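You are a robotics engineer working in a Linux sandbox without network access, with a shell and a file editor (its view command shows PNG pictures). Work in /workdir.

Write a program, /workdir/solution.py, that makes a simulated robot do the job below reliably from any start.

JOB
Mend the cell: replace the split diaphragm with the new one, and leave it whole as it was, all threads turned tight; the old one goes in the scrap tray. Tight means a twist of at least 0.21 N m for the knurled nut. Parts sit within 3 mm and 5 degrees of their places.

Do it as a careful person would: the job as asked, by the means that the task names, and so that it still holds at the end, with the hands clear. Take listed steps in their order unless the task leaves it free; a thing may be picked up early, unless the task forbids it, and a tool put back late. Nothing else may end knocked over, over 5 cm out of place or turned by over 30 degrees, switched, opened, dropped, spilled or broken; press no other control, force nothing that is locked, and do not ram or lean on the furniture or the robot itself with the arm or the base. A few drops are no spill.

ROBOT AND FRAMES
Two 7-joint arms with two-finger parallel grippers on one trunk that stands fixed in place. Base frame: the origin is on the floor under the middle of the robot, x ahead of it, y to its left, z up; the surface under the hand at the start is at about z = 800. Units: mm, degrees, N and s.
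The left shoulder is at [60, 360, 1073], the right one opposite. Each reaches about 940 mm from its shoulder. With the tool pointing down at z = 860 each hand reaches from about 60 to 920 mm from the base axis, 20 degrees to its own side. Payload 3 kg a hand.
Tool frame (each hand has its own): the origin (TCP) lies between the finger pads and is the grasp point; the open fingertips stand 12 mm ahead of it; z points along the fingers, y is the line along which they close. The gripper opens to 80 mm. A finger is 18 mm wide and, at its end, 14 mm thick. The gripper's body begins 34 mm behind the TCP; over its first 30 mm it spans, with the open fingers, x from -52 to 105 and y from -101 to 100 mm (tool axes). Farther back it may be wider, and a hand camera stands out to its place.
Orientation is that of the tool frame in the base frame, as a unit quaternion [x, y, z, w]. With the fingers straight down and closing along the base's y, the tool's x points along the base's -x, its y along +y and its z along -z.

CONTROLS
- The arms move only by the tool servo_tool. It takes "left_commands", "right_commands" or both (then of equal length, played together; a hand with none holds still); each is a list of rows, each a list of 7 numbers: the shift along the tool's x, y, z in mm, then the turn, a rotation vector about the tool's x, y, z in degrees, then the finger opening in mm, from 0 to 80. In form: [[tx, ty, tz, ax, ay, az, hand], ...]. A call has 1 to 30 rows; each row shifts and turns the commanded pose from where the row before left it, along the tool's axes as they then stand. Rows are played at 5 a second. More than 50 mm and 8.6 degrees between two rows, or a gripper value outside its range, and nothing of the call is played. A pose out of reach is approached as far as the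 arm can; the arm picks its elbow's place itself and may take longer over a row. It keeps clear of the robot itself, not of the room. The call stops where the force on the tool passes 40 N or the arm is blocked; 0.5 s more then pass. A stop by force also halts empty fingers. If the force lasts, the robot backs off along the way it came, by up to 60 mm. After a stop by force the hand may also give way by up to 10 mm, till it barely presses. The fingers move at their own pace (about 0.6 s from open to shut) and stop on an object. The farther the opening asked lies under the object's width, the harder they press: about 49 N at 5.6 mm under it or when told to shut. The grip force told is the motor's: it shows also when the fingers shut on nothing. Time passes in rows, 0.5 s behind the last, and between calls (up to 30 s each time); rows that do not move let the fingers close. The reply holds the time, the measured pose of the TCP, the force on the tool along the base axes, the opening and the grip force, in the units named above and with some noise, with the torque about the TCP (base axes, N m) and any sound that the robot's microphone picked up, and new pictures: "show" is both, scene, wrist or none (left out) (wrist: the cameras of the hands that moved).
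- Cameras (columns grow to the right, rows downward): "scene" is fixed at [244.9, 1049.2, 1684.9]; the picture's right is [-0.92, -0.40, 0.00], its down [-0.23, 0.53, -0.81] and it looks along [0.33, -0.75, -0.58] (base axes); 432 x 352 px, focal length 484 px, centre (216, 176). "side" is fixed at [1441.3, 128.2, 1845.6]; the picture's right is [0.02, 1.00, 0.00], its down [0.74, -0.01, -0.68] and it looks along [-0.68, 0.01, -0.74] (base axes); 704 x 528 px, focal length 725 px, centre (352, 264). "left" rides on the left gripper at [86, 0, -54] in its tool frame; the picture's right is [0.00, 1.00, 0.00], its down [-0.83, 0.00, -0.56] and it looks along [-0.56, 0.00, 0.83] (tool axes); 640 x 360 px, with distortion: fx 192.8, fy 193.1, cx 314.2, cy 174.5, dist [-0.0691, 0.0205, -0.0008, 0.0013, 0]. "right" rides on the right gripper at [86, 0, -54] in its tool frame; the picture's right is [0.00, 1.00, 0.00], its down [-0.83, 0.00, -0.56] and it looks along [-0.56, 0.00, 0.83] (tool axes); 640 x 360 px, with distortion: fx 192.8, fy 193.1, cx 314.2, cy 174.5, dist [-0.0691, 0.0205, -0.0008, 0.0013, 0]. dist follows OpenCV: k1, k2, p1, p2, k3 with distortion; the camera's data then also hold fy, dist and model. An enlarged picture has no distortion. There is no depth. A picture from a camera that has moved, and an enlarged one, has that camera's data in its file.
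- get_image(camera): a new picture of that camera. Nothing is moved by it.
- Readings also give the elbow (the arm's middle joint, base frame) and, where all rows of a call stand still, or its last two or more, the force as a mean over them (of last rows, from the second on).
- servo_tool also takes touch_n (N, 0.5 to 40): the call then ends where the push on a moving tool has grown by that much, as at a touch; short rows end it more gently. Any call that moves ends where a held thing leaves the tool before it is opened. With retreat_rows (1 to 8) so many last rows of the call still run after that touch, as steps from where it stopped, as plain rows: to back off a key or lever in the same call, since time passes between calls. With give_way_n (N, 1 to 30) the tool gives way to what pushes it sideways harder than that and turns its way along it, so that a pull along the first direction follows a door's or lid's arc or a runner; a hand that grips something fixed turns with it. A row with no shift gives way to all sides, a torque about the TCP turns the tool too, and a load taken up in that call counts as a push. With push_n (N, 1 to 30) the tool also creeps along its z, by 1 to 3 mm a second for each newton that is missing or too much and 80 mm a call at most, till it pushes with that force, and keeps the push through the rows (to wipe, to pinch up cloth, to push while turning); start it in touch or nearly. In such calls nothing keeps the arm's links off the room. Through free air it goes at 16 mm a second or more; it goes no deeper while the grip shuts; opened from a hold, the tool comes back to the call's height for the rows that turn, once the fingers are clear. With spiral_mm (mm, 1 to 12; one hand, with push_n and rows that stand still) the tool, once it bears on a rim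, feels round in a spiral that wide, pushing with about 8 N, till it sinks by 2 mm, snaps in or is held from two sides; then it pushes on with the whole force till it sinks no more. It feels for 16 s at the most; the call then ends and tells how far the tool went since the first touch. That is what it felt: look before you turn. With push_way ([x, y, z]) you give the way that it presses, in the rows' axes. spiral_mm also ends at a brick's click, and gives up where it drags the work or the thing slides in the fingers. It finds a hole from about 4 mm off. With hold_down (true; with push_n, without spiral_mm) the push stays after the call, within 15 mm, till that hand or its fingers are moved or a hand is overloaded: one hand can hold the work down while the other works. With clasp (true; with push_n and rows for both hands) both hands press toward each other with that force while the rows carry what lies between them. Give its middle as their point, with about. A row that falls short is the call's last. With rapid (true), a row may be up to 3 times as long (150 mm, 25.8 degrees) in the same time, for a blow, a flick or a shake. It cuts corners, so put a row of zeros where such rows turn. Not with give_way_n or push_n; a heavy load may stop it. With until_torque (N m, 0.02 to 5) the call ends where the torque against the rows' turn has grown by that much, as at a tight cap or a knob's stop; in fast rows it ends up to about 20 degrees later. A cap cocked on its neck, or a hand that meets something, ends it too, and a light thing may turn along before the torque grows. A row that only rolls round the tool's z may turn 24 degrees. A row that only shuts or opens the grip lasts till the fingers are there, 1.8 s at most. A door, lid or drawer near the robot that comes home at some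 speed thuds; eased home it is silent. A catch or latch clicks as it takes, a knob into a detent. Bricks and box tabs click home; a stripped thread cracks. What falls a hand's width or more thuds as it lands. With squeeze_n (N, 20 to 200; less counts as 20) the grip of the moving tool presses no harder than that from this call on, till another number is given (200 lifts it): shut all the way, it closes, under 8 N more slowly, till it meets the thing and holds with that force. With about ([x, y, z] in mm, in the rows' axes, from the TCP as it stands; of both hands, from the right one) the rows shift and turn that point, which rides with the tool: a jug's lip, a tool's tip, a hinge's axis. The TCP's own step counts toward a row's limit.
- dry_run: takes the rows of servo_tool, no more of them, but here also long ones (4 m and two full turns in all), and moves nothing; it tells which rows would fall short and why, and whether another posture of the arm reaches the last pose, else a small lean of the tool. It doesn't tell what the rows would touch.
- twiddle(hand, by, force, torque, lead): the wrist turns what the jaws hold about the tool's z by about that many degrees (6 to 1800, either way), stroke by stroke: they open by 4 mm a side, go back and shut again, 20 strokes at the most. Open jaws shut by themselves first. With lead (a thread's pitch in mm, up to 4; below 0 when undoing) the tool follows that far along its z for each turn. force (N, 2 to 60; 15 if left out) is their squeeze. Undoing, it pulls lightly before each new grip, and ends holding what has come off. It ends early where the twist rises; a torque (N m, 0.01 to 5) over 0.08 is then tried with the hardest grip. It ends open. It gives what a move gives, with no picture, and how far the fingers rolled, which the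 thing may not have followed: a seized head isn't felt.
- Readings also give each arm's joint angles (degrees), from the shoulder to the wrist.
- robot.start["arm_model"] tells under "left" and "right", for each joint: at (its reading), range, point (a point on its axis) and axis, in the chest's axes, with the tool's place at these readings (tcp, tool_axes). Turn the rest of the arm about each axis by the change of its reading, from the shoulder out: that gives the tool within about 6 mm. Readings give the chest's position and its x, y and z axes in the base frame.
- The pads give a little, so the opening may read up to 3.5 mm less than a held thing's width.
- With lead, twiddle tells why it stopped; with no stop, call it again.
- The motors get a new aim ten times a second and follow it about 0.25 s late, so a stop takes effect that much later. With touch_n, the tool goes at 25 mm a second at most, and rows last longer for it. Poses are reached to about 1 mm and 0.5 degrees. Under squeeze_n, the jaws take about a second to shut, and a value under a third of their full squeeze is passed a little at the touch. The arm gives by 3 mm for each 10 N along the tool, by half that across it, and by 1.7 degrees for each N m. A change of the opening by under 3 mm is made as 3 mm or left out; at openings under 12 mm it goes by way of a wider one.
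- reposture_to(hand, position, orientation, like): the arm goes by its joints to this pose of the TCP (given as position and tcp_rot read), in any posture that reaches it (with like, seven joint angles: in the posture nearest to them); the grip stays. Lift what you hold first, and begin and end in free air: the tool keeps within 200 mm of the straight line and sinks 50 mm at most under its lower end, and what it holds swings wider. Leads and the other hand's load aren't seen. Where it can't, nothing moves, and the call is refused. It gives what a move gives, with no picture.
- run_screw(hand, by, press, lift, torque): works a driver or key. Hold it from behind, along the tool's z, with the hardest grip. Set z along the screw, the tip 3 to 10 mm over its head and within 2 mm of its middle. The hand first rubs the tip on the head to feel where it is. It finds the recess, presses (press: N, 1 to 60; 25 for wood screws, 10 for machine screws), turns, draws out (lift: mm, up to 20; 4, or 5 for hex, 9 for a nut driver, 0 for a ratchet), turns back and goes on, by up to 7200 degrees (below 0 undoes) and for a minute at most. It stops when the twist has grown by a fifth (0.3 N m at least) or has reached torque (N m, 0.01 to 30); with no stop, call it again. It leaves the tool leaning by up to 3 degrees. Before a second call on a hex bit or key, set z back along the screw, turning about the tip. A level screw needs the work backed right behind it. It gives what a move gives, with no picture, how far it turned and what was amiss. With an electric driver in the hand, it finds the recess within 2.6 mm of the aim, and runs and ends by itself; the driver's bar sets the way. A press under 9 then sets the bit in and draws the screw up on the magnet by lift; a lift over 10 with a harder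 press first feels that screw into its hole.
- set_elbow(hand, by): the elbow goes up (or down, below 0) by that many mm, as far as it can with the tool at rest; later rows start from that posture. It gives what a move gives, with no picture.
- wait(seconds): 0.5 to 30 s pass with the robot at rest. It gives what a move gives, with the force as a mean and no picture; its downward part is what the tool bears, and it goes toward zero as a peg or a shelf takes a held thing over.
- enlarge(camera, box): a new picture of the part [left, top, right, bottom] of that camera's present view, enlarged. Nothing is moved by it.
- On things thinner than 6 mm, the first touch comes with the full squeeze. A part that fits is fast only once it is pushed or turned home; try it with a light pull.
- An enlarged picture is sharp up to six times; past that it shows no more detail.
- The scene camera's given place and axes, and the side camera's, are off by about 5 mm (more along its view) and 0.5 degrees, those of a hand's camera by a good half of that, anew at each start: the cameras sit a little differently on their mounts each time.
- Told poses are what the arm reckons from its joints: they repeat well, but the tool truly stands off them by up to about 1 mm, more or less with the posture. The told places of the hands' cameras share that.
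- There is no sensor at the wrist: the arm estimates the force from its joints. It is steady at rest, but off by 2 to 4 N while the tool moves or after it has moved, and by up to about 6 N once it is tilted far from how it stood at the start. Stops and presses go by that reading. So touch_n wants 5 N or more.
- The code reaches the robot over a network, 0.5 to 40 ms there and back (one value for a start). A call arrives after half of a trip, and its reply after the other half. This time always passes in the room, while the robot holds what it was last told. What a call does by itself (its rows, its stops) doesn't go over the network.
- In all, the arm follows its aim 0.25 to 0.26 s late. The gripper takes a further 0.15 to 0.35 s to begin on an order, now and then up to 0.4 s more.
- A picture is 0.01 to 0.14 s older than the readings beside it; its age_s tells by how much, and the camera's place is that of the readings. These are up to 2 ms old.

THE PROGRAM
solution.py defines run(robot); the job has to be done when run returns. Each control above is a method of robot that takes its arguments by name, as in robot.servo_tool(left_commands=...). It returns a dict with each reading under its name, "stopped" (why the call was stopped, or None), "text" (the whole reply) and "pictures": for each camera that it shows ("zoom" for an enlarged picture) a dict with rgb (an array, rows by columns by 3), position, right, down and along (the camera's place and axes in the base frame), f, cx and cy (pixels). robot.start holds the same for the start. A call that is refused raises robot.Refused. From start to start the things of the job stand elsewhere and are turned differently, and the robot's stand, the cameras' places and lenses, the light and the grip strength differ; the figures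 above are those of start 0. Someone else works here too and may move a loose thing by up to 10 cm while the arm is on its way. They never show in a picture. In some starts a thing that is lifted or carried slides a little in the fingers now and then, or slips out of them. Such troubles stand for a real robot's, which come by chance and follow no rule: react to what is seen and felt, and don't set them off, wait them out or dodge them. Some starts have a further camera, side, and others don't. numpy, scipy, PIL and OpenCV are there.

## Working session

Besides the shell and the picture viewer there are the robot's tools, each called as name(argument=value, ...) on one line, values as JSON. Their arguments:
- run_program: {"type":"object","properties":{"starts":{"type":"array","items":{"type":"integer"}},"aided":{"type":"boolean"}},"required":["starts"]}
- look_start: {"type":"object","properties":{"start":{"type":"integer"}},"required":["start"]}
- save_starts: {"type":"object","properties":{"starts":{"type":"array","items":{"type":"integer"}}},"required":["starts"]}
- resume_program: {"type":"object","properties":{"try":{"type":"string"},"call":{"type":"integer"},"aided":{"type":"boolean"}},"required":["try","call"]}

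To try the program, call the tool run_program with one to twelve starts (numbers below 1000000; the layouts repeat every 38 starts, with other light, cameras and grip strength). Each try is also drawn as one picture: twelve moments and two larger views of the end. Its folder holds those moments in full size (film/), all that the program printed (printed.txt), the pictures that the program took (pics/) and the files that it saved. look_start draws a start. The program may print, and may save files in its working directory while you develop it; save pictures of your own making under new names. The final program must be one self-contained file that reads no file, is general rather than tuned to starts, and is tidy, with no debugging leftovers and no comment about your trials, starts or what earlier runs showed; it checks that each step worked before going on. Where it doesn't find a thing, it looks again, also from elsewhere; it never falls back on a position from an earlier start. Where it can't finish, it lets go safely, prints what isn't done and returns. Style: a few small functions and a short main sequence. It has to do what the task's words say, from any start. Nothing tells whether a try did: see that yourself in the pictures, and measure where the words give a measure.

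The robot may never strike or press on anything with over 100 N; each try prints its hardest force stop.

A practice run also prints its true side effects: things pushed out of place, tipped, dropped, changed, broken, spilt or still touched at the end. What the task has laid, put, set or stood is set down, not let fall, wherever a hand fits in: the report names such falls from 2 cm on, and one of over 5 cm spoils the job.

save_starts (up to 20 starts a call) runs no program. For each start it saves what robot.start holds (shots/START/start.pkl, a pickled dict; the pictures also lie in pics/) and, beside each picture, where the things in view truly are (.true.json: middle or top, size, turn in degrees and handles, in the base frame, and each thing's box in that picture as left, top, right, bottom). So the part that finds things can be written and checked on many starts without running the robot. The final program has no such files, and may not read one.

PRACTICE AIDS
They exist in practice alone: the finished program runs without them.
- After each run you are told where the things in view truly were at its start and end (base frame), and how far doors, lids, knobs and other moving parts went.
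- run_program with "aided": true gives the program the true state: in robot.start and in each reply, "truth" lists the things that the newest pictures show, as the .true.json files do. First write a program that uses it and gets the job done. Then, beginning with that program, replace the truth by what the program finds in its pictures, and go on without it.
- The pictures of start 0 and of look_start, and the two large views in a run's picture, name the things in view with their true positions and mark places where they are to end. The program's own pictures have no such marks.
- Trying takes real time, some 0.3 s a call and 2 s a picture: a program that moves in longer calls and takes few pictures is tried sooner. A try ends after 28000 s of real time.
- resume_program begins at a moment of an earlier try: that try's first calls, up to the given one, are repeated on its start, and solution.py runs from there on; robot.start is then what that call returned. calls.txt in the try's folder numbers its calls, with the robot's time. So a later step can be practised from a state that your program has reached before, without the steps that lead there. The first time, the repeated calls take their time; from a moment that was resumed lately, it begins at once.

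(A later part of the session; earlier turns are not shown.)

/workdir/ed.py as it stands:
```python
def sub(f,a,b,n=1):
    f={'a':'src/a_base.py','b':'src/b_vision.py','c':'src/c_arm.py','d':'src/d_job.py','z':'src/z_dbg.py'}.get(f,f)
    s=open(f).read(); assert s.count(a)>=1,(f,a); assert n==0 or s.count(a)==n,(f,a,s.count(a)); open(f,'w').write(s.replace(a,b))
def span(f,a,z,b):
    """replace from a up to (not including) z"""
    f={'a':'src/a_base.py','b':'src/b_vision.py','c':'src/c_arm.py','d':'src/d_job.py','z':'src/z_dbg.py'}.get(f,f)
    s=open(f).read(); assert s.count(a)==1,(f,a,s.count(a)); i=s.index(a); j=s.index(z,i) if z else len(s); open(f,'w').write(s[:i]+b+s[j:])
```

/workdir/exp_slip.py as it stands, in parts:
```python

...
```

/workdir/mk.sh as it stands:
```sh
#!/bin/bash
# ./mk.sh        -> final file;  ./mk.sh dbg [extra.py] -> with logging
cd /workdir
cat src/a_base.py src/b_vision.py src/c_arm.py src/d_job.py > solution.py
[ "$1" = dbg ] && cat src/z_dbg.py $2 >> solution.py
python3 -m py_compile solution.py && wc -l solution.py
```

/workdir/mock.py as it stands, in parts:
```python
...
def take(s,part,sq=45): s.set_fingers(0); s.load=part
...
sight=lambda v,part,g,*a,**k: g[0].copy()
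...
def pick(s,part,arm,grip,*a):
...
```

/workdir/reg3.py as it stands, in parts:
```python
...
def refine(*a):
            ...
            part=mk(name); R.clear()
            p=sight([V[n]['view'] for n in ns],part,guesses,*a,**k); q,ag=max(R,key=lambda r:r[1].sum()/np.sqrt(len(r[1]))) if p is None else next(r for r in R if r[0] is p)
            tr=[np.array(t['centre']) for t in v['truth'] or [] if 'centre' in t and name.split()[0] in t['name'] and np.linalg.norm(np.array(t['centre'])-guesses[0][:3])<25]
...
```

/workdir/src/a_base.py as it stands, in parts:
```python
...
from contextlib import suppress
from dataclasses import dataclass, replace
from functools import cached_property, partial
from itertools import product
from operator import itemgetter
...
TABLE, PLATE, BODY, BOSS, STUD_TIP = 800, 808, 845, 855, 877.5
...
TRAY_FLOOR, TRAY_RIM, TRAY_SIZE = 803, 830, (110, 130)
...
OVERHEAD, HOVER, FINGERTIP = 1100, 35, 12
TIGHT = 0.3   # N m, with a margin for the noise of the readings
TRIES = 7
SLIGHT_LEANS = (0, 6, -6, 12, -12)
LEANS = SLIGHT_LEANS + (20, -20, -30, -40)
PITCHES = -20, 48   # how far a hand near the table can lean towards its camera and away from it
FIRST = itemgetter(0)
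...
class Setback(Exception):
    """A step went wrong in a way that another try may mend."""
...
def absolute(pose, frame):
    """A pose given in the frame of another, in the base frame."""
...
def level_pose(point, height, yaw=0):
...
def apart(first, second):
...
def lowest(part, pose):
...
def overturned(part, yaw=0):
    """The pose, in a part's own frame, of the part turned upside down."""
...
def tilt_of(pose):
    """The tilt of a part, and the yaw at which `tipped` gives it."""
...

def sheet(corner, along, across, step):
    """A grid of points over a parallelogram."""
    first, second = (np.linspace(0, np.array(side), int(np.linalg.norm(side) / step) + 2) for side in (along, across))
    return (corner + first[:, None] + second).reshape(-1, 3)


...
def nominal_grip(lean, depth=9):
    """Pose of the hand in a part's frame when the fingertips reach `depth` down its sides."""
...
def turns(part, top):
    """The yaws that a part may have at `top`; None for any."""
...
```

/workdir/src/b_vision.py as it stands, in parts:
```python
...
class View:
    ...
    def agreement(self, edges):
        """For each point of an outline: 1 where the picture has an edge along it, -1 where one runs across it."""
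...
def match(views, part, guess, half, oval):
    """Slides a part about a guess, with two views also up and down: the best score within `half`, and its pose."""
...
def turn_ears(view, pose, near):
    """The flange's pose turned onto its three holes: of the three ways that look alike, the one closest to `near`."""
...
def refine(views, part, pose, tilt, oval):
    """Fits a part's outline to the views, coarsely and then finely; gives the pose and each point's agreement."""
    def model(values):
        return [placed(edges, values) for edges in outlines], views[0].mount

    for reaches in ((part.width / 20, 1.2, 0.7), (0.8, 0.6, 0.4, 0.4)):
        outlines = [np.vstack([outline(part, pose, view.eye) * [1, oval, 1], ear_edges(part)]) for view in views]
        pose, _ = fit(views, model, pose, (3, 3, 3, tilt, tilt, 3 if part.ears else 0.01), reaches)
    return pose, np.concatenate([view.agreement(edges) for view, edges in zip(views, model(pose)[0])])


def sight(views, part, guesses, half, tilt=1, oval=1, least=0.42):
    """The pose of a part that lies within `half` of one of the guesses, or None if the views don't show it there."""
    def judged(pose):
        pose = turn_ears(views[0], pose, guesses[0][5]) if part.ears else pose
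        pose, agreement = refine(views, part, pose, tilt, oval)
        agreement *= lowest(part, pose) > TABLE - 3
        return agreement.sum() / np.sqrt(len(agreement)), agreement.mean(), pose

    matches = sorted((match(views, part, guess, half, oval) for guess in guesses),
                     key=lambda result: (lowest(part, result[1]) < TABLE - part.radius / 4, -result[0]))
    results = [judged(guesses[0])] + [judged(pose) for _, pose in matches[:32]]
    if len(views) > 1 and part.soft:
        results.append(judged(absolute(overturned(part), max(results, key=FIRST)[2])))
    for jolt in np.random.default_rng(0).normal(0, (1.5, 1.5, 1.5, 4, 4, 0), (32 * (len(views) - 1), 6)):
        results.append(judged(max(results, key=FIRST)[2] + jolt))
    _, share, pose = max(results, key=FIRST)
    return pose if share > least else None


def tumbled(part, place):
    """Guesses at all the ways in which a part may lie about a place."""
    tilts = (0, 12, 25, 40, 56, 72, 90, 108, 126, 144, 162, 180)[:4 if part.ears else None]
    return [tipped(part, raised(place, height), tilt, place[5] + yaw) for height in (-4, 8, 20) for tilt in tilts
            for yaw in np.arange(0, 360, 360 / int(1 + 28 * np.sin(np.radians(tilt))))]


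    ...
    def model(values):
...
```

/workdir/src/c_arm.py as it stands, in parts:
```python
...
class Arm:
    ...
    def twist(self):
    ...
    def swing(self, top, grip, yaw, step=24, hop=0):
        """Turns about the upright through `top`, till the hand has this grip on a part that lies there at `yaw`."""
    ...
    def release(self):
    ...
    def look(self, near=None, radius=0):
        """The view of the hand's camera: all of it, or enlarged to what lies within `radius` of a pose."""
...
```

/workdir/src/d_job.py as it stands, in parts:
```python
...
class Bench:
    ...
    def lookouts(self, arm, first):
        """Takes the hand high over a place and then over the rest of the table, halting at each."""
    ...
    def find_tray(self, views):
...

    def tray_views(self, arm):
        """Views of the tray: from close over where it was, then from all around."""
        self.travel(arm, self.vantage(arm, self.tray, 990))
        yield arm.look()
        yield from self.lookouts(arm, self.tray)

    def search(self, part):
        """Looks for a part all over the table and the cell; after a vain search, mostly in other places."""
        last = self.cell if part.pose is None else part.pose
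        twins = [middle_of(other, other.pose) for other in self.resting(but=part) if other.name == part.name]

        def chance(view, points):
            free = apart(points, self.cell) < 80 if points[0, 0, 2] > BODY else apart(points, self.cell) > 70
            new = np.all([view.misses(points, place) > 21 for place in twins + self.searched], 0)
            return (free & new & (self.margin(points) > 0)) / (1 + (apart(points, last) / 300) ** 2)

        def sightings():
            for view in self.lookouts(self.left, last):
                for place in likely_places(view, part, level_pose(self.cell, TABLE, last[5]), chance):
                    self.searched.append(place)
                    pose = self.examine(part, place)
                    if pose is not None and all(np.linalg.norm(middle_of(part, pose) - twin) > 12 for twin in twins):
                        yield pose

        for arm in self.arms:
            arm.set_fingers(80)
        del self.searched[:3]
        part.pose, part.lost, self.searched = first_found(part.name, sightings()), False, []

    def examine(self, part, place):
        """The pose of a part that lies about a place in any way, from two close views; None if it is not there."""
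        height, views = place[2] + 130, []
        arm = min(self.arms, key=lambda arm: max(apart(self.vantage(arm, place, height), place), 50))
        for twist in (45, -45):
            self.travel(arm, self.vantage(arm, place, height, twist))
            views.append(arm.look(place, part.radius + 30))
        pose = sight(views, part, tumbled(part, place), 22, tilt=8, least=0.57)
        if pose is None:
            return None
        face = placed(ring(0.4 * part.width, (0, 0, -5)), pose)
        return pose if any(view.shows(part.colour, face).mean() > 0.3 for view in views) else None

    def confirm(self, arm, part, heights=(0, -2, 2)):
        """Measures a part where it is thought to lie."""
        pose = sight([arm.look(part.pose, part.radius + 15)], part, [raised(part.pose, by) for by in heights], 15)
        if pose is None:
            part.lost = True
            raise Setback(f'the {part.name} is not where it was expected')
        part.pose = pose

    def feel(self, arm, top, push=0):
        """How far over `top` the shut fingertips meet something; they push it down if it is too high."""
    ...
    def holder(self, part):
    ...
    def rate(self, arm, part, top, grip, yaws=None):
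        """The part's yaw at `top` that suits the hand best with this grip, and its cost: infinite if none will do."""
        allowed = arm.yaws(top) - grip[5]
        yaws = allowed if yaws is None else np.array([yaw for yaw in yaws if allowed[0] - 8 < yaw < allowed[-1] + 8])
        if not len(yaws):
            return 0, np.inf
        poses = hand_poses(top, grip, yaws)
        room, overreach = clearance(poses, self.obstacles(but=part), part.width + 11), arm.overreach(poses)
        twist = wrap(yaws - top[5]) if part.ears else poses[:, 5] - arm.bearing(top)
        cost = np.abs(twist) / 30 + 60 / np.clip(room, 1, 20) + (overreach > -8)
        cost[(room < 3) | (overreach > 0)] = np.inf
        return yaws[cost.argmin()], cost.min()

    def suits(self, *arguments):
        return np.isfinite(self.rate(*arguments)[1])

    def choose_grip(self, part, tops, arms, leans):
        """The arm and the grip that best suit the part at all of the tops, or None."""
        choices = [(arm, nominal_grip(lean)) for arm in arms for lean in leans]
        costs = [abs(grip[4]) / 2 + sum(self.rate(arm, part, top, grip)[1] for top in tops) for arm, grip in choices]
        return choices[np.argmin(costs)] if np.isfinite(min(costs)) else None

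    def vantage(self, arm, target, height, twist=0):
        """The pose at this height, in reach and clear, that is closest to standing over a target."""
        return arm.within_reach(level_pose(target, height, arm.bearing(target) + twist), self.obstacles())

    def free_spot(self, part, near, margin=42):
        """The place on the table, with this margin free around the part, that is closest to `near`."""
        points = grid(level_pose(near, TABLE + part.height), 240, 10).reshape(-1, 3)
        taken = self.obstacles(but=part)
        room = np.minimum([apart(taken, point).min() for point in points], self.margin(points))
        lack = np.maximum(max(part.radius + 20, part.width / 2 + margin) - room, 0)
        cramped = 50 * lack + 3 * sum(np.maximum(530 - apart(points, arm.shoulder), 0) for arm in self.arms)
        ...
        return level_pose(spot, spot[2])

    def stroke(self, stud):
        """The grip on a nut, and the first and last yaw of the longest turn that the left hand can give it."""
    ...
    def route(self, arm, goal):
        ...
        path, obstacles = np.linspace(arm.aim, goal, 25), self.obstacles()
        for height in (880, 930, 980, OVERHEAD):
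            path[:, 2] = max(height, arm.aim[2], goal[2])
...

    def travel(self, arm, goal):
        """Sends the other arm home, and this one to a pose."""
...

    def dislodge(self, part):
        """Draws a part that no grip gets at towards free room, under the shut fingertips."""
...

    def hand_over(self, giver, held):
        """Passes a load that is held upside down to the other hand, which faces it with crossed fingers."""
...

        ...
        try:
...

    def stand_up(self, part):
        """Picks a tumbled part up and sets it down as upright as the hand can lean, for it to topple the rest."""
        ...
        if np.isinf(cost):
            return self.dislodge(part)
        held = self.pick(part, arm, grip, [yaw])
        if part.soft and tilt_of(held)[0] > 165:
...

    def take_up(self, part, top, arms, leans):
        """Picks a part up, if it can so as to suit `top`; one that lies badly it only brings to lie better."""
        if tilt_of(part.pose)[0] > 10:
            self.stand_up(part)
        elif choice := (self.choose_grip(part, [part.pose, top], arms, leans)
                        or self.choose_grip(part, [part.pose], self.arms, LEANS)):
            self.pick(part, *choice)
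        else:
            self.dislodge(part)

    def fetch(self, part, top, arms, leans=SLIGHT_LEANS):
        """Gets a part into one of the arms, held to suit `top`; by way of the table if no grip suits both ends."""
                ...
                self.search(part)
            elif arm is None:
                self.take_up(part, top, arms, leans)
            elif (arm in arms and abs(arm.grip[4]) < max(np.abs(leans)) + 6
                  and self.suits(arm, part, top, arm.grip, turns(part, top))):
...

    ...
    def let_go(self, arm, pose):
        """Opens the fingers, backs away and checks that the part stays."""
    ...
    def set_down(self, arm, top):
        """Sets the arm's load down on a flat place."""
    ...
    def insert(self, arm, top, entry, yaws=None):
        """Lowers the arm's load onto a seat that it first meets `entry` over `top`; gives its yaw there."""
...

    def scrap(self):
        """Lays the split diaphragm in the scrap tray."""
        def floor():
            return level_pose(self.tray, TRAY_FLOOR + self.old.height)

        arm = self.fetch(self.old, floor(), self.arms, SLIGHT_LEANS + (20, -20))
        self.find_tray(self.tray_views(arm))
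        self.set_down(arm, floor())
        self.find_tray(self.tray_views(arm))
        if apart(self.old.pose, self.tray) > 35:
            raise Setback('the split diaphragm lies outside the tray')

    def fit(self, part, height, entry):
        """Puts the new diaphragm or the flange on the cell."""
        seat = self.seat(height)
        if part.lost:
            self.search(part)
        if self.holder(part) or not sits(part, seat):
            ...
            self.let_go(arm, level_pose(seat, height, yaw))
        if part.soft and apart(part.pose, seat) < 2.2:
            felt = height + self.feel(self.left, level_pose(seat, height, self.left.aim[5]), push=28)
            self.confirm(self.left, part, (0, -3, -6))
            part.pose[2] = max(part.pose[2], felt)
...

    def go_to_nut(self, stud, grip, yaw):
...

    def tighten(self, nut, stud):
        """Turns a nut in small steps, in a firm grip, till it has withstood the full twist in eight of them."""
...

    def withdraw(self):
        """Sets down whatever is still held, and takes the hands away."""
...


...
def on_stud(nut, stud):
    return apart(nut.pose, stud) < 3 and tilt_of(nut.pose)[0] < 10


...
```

View /tmp/m.png

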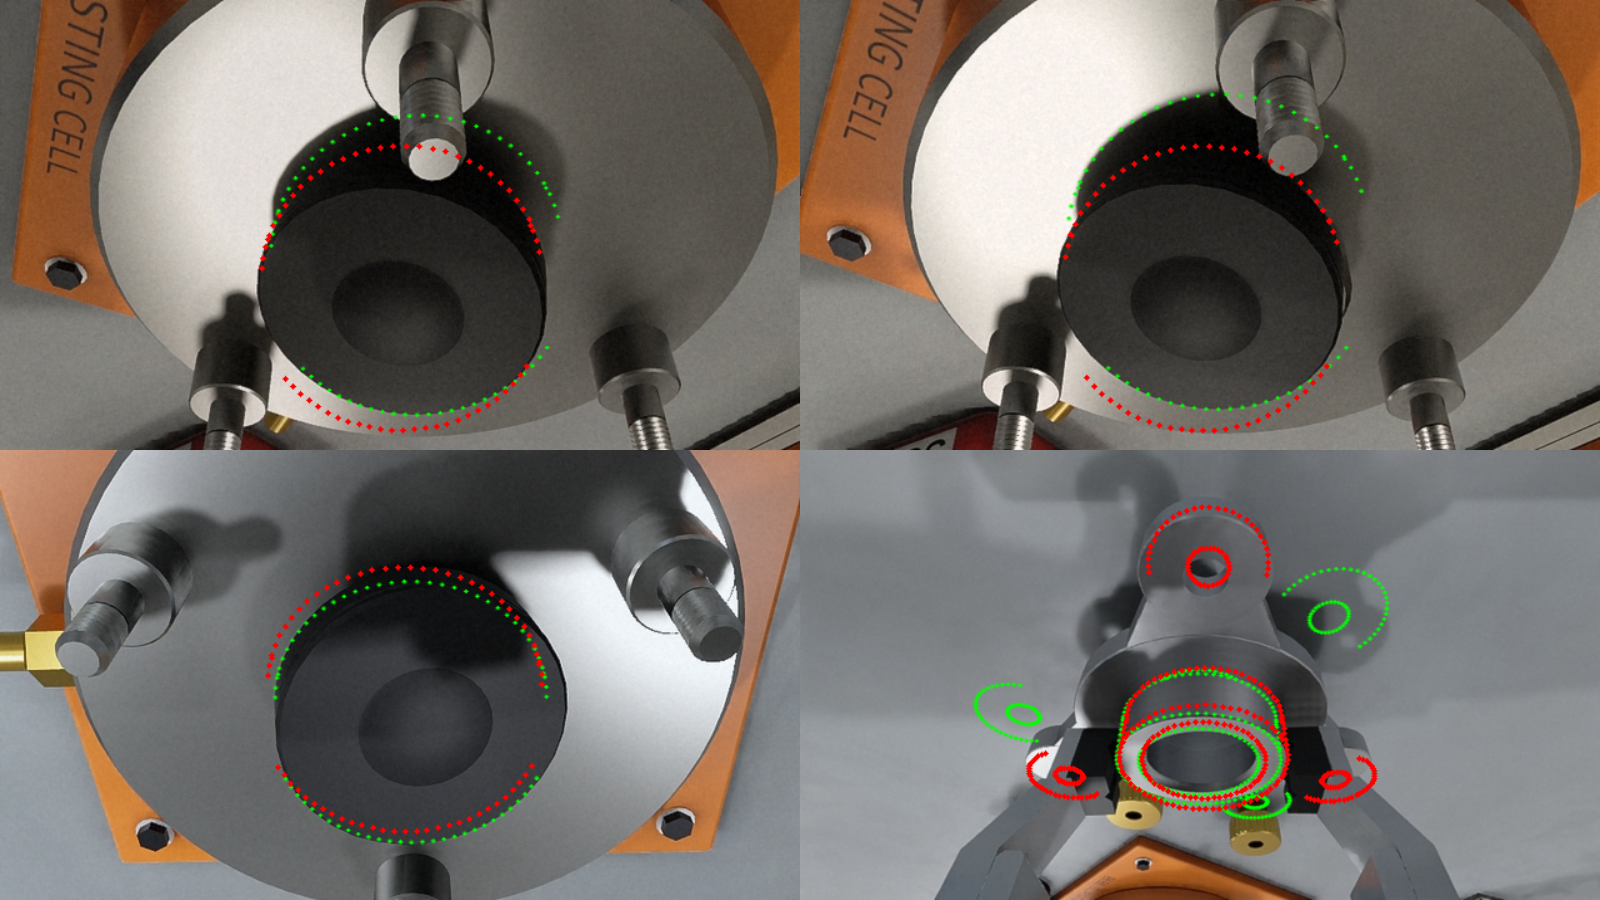

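```bash
cd /workdir && cat > /tmp/e.py <<'EOF'
from ed import *
span('b', "def sight(views", "def tumbled(part", '''def sight(views, part, guesses, half, tilt=1, oval=1, least=0.42):
    """The pose of a part that lies within `half` of one of the guesses, or None if the views don't show it there."""
    def judged(start):
        starts = [start, turn_ears(views[0], start, guesses[0][5])] if part.ears else [start]
        fits = [refine(views, part, pose, tilt, oval) for pose in starts]
        return max(((votes.sum() / np.sqrt(len(votes)), votes.mean(), pose) for pose, votes in fits), key=FIRST)

    matches = sorted((match(views, part, guess, half, oval) for guess in guesses),
                     key=lambda result: (lowest(part, result[1]) < TABLE - part.radius / 4, -result[0]))
    results = [judged(guesses[0])] + [judged(pose) for _, pose in matches[:32]]
    if len(views) > 1 and part.soft:
        results.append(judged(absolute(overturned(part), max(results, key=FIRST)[2])))
    for jolt in np.random.default_rng(0).normal(0, (1.5, 1.5, 1.5, 4, 4, 0), (32 * (len(views) - 1), 6)):
        results.append(judged(max(results, key=FIRST)[2] + jolt))
    _, share, pose = max(results, key=FIRST)
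    return pose if share > least else None


''')
sub('b', """    return pose, np.concatenate([view.agreement(edges) for view, edges in zip(views, model(pose)[0])])
""", """    agreement = np.concatenate([view.agreement(edges) for view, edges in zip(views, model(pose)[0])])
    return pose, agreement * (lowest(part, pose) > TABLE - 3)
""")
sub('a', "TRIES = 7\n", "TRIES = 10\nCRAMPED = 1000   # the cost of a grip that leaves the hand under 3 mm of room\n")
sub('a', "from dataclasses import dataclass, replace", "from dataclasses import dataclass")
sub('a', "from itertools import product", "from itertools import islice, product")
sub('a', '''def sheet(corner''', '''def upright(pose):
    return tilt_of(pose)[0] < 10


def sheet(corner''')
sub('d', '''        """Measures a part where it is thought to lie."""''', '''        """Checks that a part lies where it is thought to; an upright one is also measured by this one view."""''')
sub('d', """is not where it was expected')
        part.pose = pose
""", """is not where it was expected')
        if upright(part.pose):
            part.pose = pose
""")
sub('d', """        cost = np.abs(twist) / 30 + 60 / np.clip(room, 1, 20) + (overreach > -8)
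        cost[(room < 3) | (overreach > 0)] = np.inf
""", """        cost = np.abs(twist) / 30 + 60 / np.clip(room, 0.5, 20) + (overreach > -8) + CRAMPED * (room < 3)
        cost[(room < 0.5) | (overreach > 0)] = np.inf
""")
sub('d', "return np.isfinite(self.rate(*arguments)[1])", "return self.rate(*arguments)[1] < CRAMPED")
span('d', "    def choose_grip(", "    def vantage(", '''    def choose_grip(self, part, tops, arms, leans, depths=(9,), limit=CRAMPED):
        """The arm and the grip that best suit the part at all of the tops, or None."""
        choices = []
        for arm, lean, depth in product(arms, leans, depths):
            grip = nominal_grip(lean, depth)
            cost = abs(lean) / 2 + 8 * (depths[0] - depth) + sum(self.rate(arm, part, top, grip)[1] for top in tops)
            choices.append((cost, arm, grip))
        cost, *choice = min(choices, key=FIRST)
        return choice if cost < limit else None

''')
sub('d', '''    def free_spot(''', '''    def onlooker(self, target, height):
        """The arm that best gets over a target to look at it."""
        return min(self.arms, key=lambda arm: max(apart(self.vantage(arm, target, height), target), 50))

    def free_spot(''')
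sub('d', """        arm = min(self.arms, key=lambda arm: max(apart(self.vantage(arm, place, height), place), 50))
""", """        arm = self.onlooker(place, height)
""")
span('d', "    def dislodge(", "    def hand_over(", "")
sub('d', """            return self.dislodge(part)
""", """            part.lost, self.snags = True, []
            raise Setback(f'no hand gets at the tumbled {part.name}')
""")
span('d', "    def take_up(", "    def fetch(", '''    def take_up(self, part, top, arms, leans):
        """Picks an upright part up: so as to suit `top` if it can, else in any way."""
        choice = (self.choose_grip(part, [part.pose, top], arms, leans)
                  or self.choose_grip(part, [part.pose], self.arms, LEANS, (9, 7, 5), np.inf))
        if not choice:
            part.lost, self.snags = True, []
            raise Setback(f'no hand gets at the {part.name}')
        self.pick(part, *choice)

''')
sub('d', """            elif arm is None:
                self.take_up(part, top, arms, leans)
""", """            elif arm is None and upright(part.pose):
                self.take_up(part, top, arms, leans)
            elif arm is None:
                self.stand_up(part)
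""")
sub('a', "LEANS = SLIGHT_LEANS + (20, -20, -30, -40)", "LEANS = SLIGHT_LEANS + (3, -3, 20, -20, -30, -40)")
sub('d', "for height in (880, 930, 980, OVERHEAD):", "for height in (*range(880, 990, 10), OVERHEAD):")
sub('d', "and tilt_of(nut.pose)[0] < 10", "and upright(nut.pose)")
span('d', "    def tray_views(", "    def search(", '''    def tray_views(self):
        """Views of the tray: from close over where it was, then from all around."""
        arm = self.holder(self.old) or self.onlooker(self.tray, 990)
        self.travel(arm, self.vantage(arm, self.tray, 990))
        yield arm.look()
        yield from self.lookouts(arm, self.tray)

''')
span('d', "    def scrap(", "        if part.soft and apart(part.pose, seat)", '''    def scrap(self):
        """Lays the split diaphragm in the scrap tray."""
        self.clutter.clear()
        self.find_tray(self.tray_views())
        floor = level_pose(self.tray, TRAY_FLOOR + self.old.height)
        self.set_down(self.fetch(self.old, floor, self.arms, SLIGHT_LEANS + (20, -20)), floor)
        self.find_tray(self.tray_views())
        if apart(self.old.pose, self.tray) > 35:
            raise Setback('the split diaphragm lies outside the tray')

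    def fit(self, part, height, entry):
        """Puts the new diaphragm or the flange on the cell."""
        seat = self.seat(height)
        arm = self.fetch(part, seat, [self.left])
        yaw = self.insert(arm, seat, entry, turns(part, seat))
        self.let_go(arm, level_pose(seat, height, yaw))
''')
sub('d', """self.feel(self.left, level_pose(seat, height, self.left.aim[5]), push=28)
            self.confirm(self.left, part""", """self.feel(arm, level_pose(seat, height, arm.aim[5]), push=28)
            self.confirm(arm, part""")
span('d', "    def tighten(", "    def withdraw(", '''    def tighten(self, stud):
        """Turns a nut in small steps, in a firm grip, till it has withstood the full twist in eight of them."""
        def twists():
            for yaw in yaws[1:]:
                arm.swing(stud, grip, yaw)
                yield arm.twist()

        arm, (grip, first, last) = self.left, self.stroke(stud)
        yaws, steps = np.arange(min(last, first + 230), first, -3), twists()
        self.go_to_nut(stud, grip, yaws[0])
        idle = np.mean([*islice(steps, 8)])   # what the arm reads with the fingers still open
        arm.take(nut, 200)
        withstood = [*islice((twist for twist in steps if twist - idle > TIGHT), 8)]
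        arm.release()
        if len(withstood) < 8:
            raise Setback('a nut does not come tight')
        print(f'A nut is tight: it withstood {np.mean(withstood) - idle:.2f} N m.')

''')
sub('d', "def tighten(self, stud)", "def tighten(self, nut, stud)")
EOF
PYTHONPATH=. python3 /tmp/e.py && ./mk.sh && awk 'length > 120 {print FILENAME": "FNR": "length}' src/[a-d]*.py; sed -i 's/ if p is None else next(r for r in R if r\[0\] is p)//' reg3.py
(python3 reg3.py '035_*' > /tmp/f1 2>&1 & python3 mock.py > /tmp/f2 2>&1; wait); grep -E "^035|flange" /tmp/f1 | tr -s ' '; grep -v "^A nut" /tmp/f2 | cut -c1-90
```

```text
1307 solution.py
035_start21 [267] new diaphragm tumbled [ 0.63 0.63 -0.93 8.49 1.96 -0.93 8.49 1.96 21.29 21.29] 
035_start21 [271] new diaphragm tumbled [ 0.61 0.61 -3.43 13.32 5.05 -3.43 13.32 5.05 21.11 21.11] 
035_start21 [275] new diaphragm tumbled [ 0.61 0.61 -3.22 11.34 3.85 -3.22 11.34 3.85 21.16 21.16] 
035_start21 [294] new diaphragm tumbled [ 0.61 0.61 -4.67 12.45 5.31 -4.67 12.45 5.31 22.61 22.61] 
035_start21 [298] new diaphragm tumbled [ 0.58 0.58 -4.09 12.29 4.63 -4.09 12.29 4.63 22.29 22.29] 
035_start21 [317] new diaphragm tumbled [ 0.61 0.61 -4.69 12.72 4.93 -4.69 12.72 4.93 22.58 22.58] 
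035_start22 [271] flange confirm [ 0.43 0.81 -4.17 5.81 -0.04 -0.25 0.06 0.51 1.69 0.08] 
035_start22 [277] flange confirm [ 0.42 0.8 -3.71 4.96 -0.9 -0.33 -0.01 0.64 1.59 0.1 ] 
035_start22 [283] flange confirm [ 0.46 0.81 -3.74 5.18 -0.76 -0.58 0.06 0.69 2.12 0.1 ] 
035_start22 [289] flange confirm [ 0.36 0.8 -2.16 5.06 -1.57 -0.5 -0.06 0.89 0.08 0.12] 
035_start23 [235] split diaphragm tumbled [ 0.67 0.7 0.49 0.53 -1.62 -0.15 -0.43 0.09 179.1 178.41] 
035_start27 [314] new diaphragm confirm [ 0.57 0.57 3.47 -1.41 -3.16 3.47 -1.41 -3.16 0.32 0.32] 
035_start27 [317] new diaphragm confirm [ 0.52 0.53 5.18 -2.06 -4.21 4.83 -1.94 -3.78 0.93 0.87] 
035_start30 [196] flange hand [ 0.34 0.55 -1. -10.48 -2.1 -0.2 0.59 -0.02 4.14 7.64] 
('flange', 'confirm', False) 11 q old [0.63 0.82 0.87] new [0.63 0.82 0.87] rms old [nan nan nan] new [nan nan nan]
('flange', 'confirm', True) 40 q old [0.36 0.69 0.85] new [0.6 0.79 0.85] rms old [1.17 1.75 0.59] new [0.38 0.54 0.55]
('flange', 'hand', False) 4 q old [0.59 0.76 0.78] new [0.6 0.76 0.78] rms old [nan nan nan] new [nan nan nan]
('flange', 'hand', True) 13 q old [0.34 0.76 0.8 ] new [0.55 0.76 0.8 ] rms old [0.42 2.94 0.67] new [0.32 0.49 0.33]
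('flange', 'tumbled', True) 3 q old [0.75 0.75 0.9 ] new [0.75 0.75 0.9 ] rms old [0.53 0.22 0.48] new [0.52 0.22 0.49]
0 ok t=427 ['spl:l0@12', 'new:l-6@-53'] [] over -0 leaf 20 ('fit the new diaphragm',) [(-9
1 ok t=442 ['spl:r0@24', 'new:l-6@-41'] [] over -25 leaf 40 ('find the tray and the new di
2 ok t=429 ['spl:l12@-42', 'new:l0@48'] [] over -0 leaf 40 ('find the tray and the new dia
3 ok t=442 ['spl:r0@24', 'new:l0@-18'] [] over -8 leaf 12 ('screw a nut on',) [(-90, 150),
4 ok t=441 ['spl:r0@24', 'new:l0@0'] [] over 26 leaf 40 ('find the tray and the new diaphr
5 ok t=441 ['spl:r0@23', 'new:l0@30'] [] over -1 leaf 40 ('find the tray and the new diaph
6 ok t=428 ['spl:l0@12', 'new:l0@0'] [] over -1 leaf 40 ('find the tray and the new diaphr
7 ok t=428 ['spl:l0@12', 'new:l12@0'] [] over -2 leaf 40 ('find the tray and the new diaph
8 ok t=447 ['spl:r0@18', 'new:l0@36'] [] over -0 leaf 37 ('fit the new diaphragm',) [(-60,
9 ok t=460 ['spl:r6@24', 'new:r0@0', 'new:l0@0', 'nut:l8@0'] [(8, 120)] over -0 leaf 40 ('
10 ok t=443 ['spl:r0@-30', 'new:l-12@-186'] [] over -0 leaf 4 ('fit the new diaphragm',) [
11 ok t=442 ['spl:r6@24', 'new:l0@-36'] [] over -0 leaf 12 ('screw a nut on',) [(-90, 150)
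12 ok t=430 ['spl:l0@-30', 'new:l0@6'] [] over -27 leaf 9 ('screw a nut on',) [(-60, 150),
13 ok t=488 ['spl:r0@24', 'new:r6@12', 'new:l0@0'] [] over -0 leaf 12 ('screw a nut on',) 
14 ok t=428 ['spl:l0@18', 'new:l0@0'] [] over -0 leaf 11 ('screw a nut on',) [(-60, 150), 
15 ok t=447 ['spl:r0@24', 'new:l0@24'] [] over -1 leaf 12 ('screw a nut on',) [(-50, 150),
16 ok t=428 ['spl:l0@18', 'new:l0@0'] [] over -1 leaf 12 ('screw a nut on',) [(-70, 150), 
17 ok t=428 ['spl:l0@12', 'new:l0@-90'] [] over -2 leaf 12 ('screw a nut on',) [(-90, 140)
18 ok t=428 ['spl:l0@24', 'new:l0@-78'] [] over -0 leaf 12 ('screw a nut on',) [(-90, 140)
19 ok t=431 ['spl:l0@18', 'new:l-12@-155'] [] over -0 leaf 12 ('screw a nut on',) [(-90, 1
20 ok t=426 ['spl:l12@-48', 'new:l0@84'] [] over -0 leaf 8 ('scrap the split diaphragm',) 
21 ok t=448 ['spl:r0@24', 'new:l0@0'] [] over -0 leaf 40 ('find the tray and the new diaph
22 ok t=430 ['spl:l0@24', 'new:l0@0'] [] over -4 leaf 11 ('screw a nut on',) [(-70, 150), 
23 ok t=430 ['spl:l0@18', 'new:l-12@-77'] [] over -0 leaf 9 ('fit the new diaphragm',) [(-
24 ok t=429 ['spl:l0@12', 'new:l0@0'] [] over -1 leaf 11 ('undo a nut',) [(-90, 140), (-16
25 ok t=430 ['spl:l0@12', 'new:l0@6'] [] over -0 leaf 40 ('find the tray and the new diaph
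26 ok t=448 ['spl:r0@24', 'new:l0@0'] [] over -1 leaf 12 ('screw a nut on',) [(-60, 140), 
27 ok t=467 ['spl:r0@30', 'new:r12@54', 'new:l0@0'] [] over -0 leaf 16 ('fit the new diaph
28 ok t=442 ['spl:r0@18', 'new:l0@0'] [] over -0 leaf 12 ('screw a nut on',) [(-100, 150),
29 ok t=478 ['spl:l0@12', 'spl:r0@0', 'new:l0@-36'] [] over -1 leaf 12 ('undo a nut',) [(-
30 ok t=440 ['spl:r0@18', 'new:l0@24'] [] over 2 leaf 12 ('screw a nut on',) [(-100, 150),
31 ok t=441 ['spl:r0@24', 'new:l6@12'] [] over -3 leaf 12 ('screw a nut on',) [(-80, 160),
32 ok t=470 ['spl:l0@24', 'new:r12@36', 'new:l0@0'] [] over -0 leaf 12 ('screw a nut on',)
33 ok t=441 ['spl:r0@24', 'new:l0@12'] [] over -10 leaf 28 ('fit the new diaphragm',) [(-8
34 ok t=432 ['spl:l0@12', 'new:l0@0'] [] over -2 leaf 12 ('screw a nut on',) [(-60, 150), 
35 ok t=430 ['spl:l0@12', 'new:l0@90'] [] over -1 leaf 12 ('screw a nut on',) [(-80, 150),
36 ok t=425 ['spl:l0@-23', 'new:l0@18'] [] over -10 leaf 28 ('fit the new diaphragm',) [(-
37 ok t=434 ['spl:r0@24', 'new:l0@36', 'nut:l12@-6'] [(12, 120)] over -1 leaf 19 ('screw a
```

```bash
cd /workdir && ./mk.sh dbg exp_slip.py
```

```text
1406 solution.py
```

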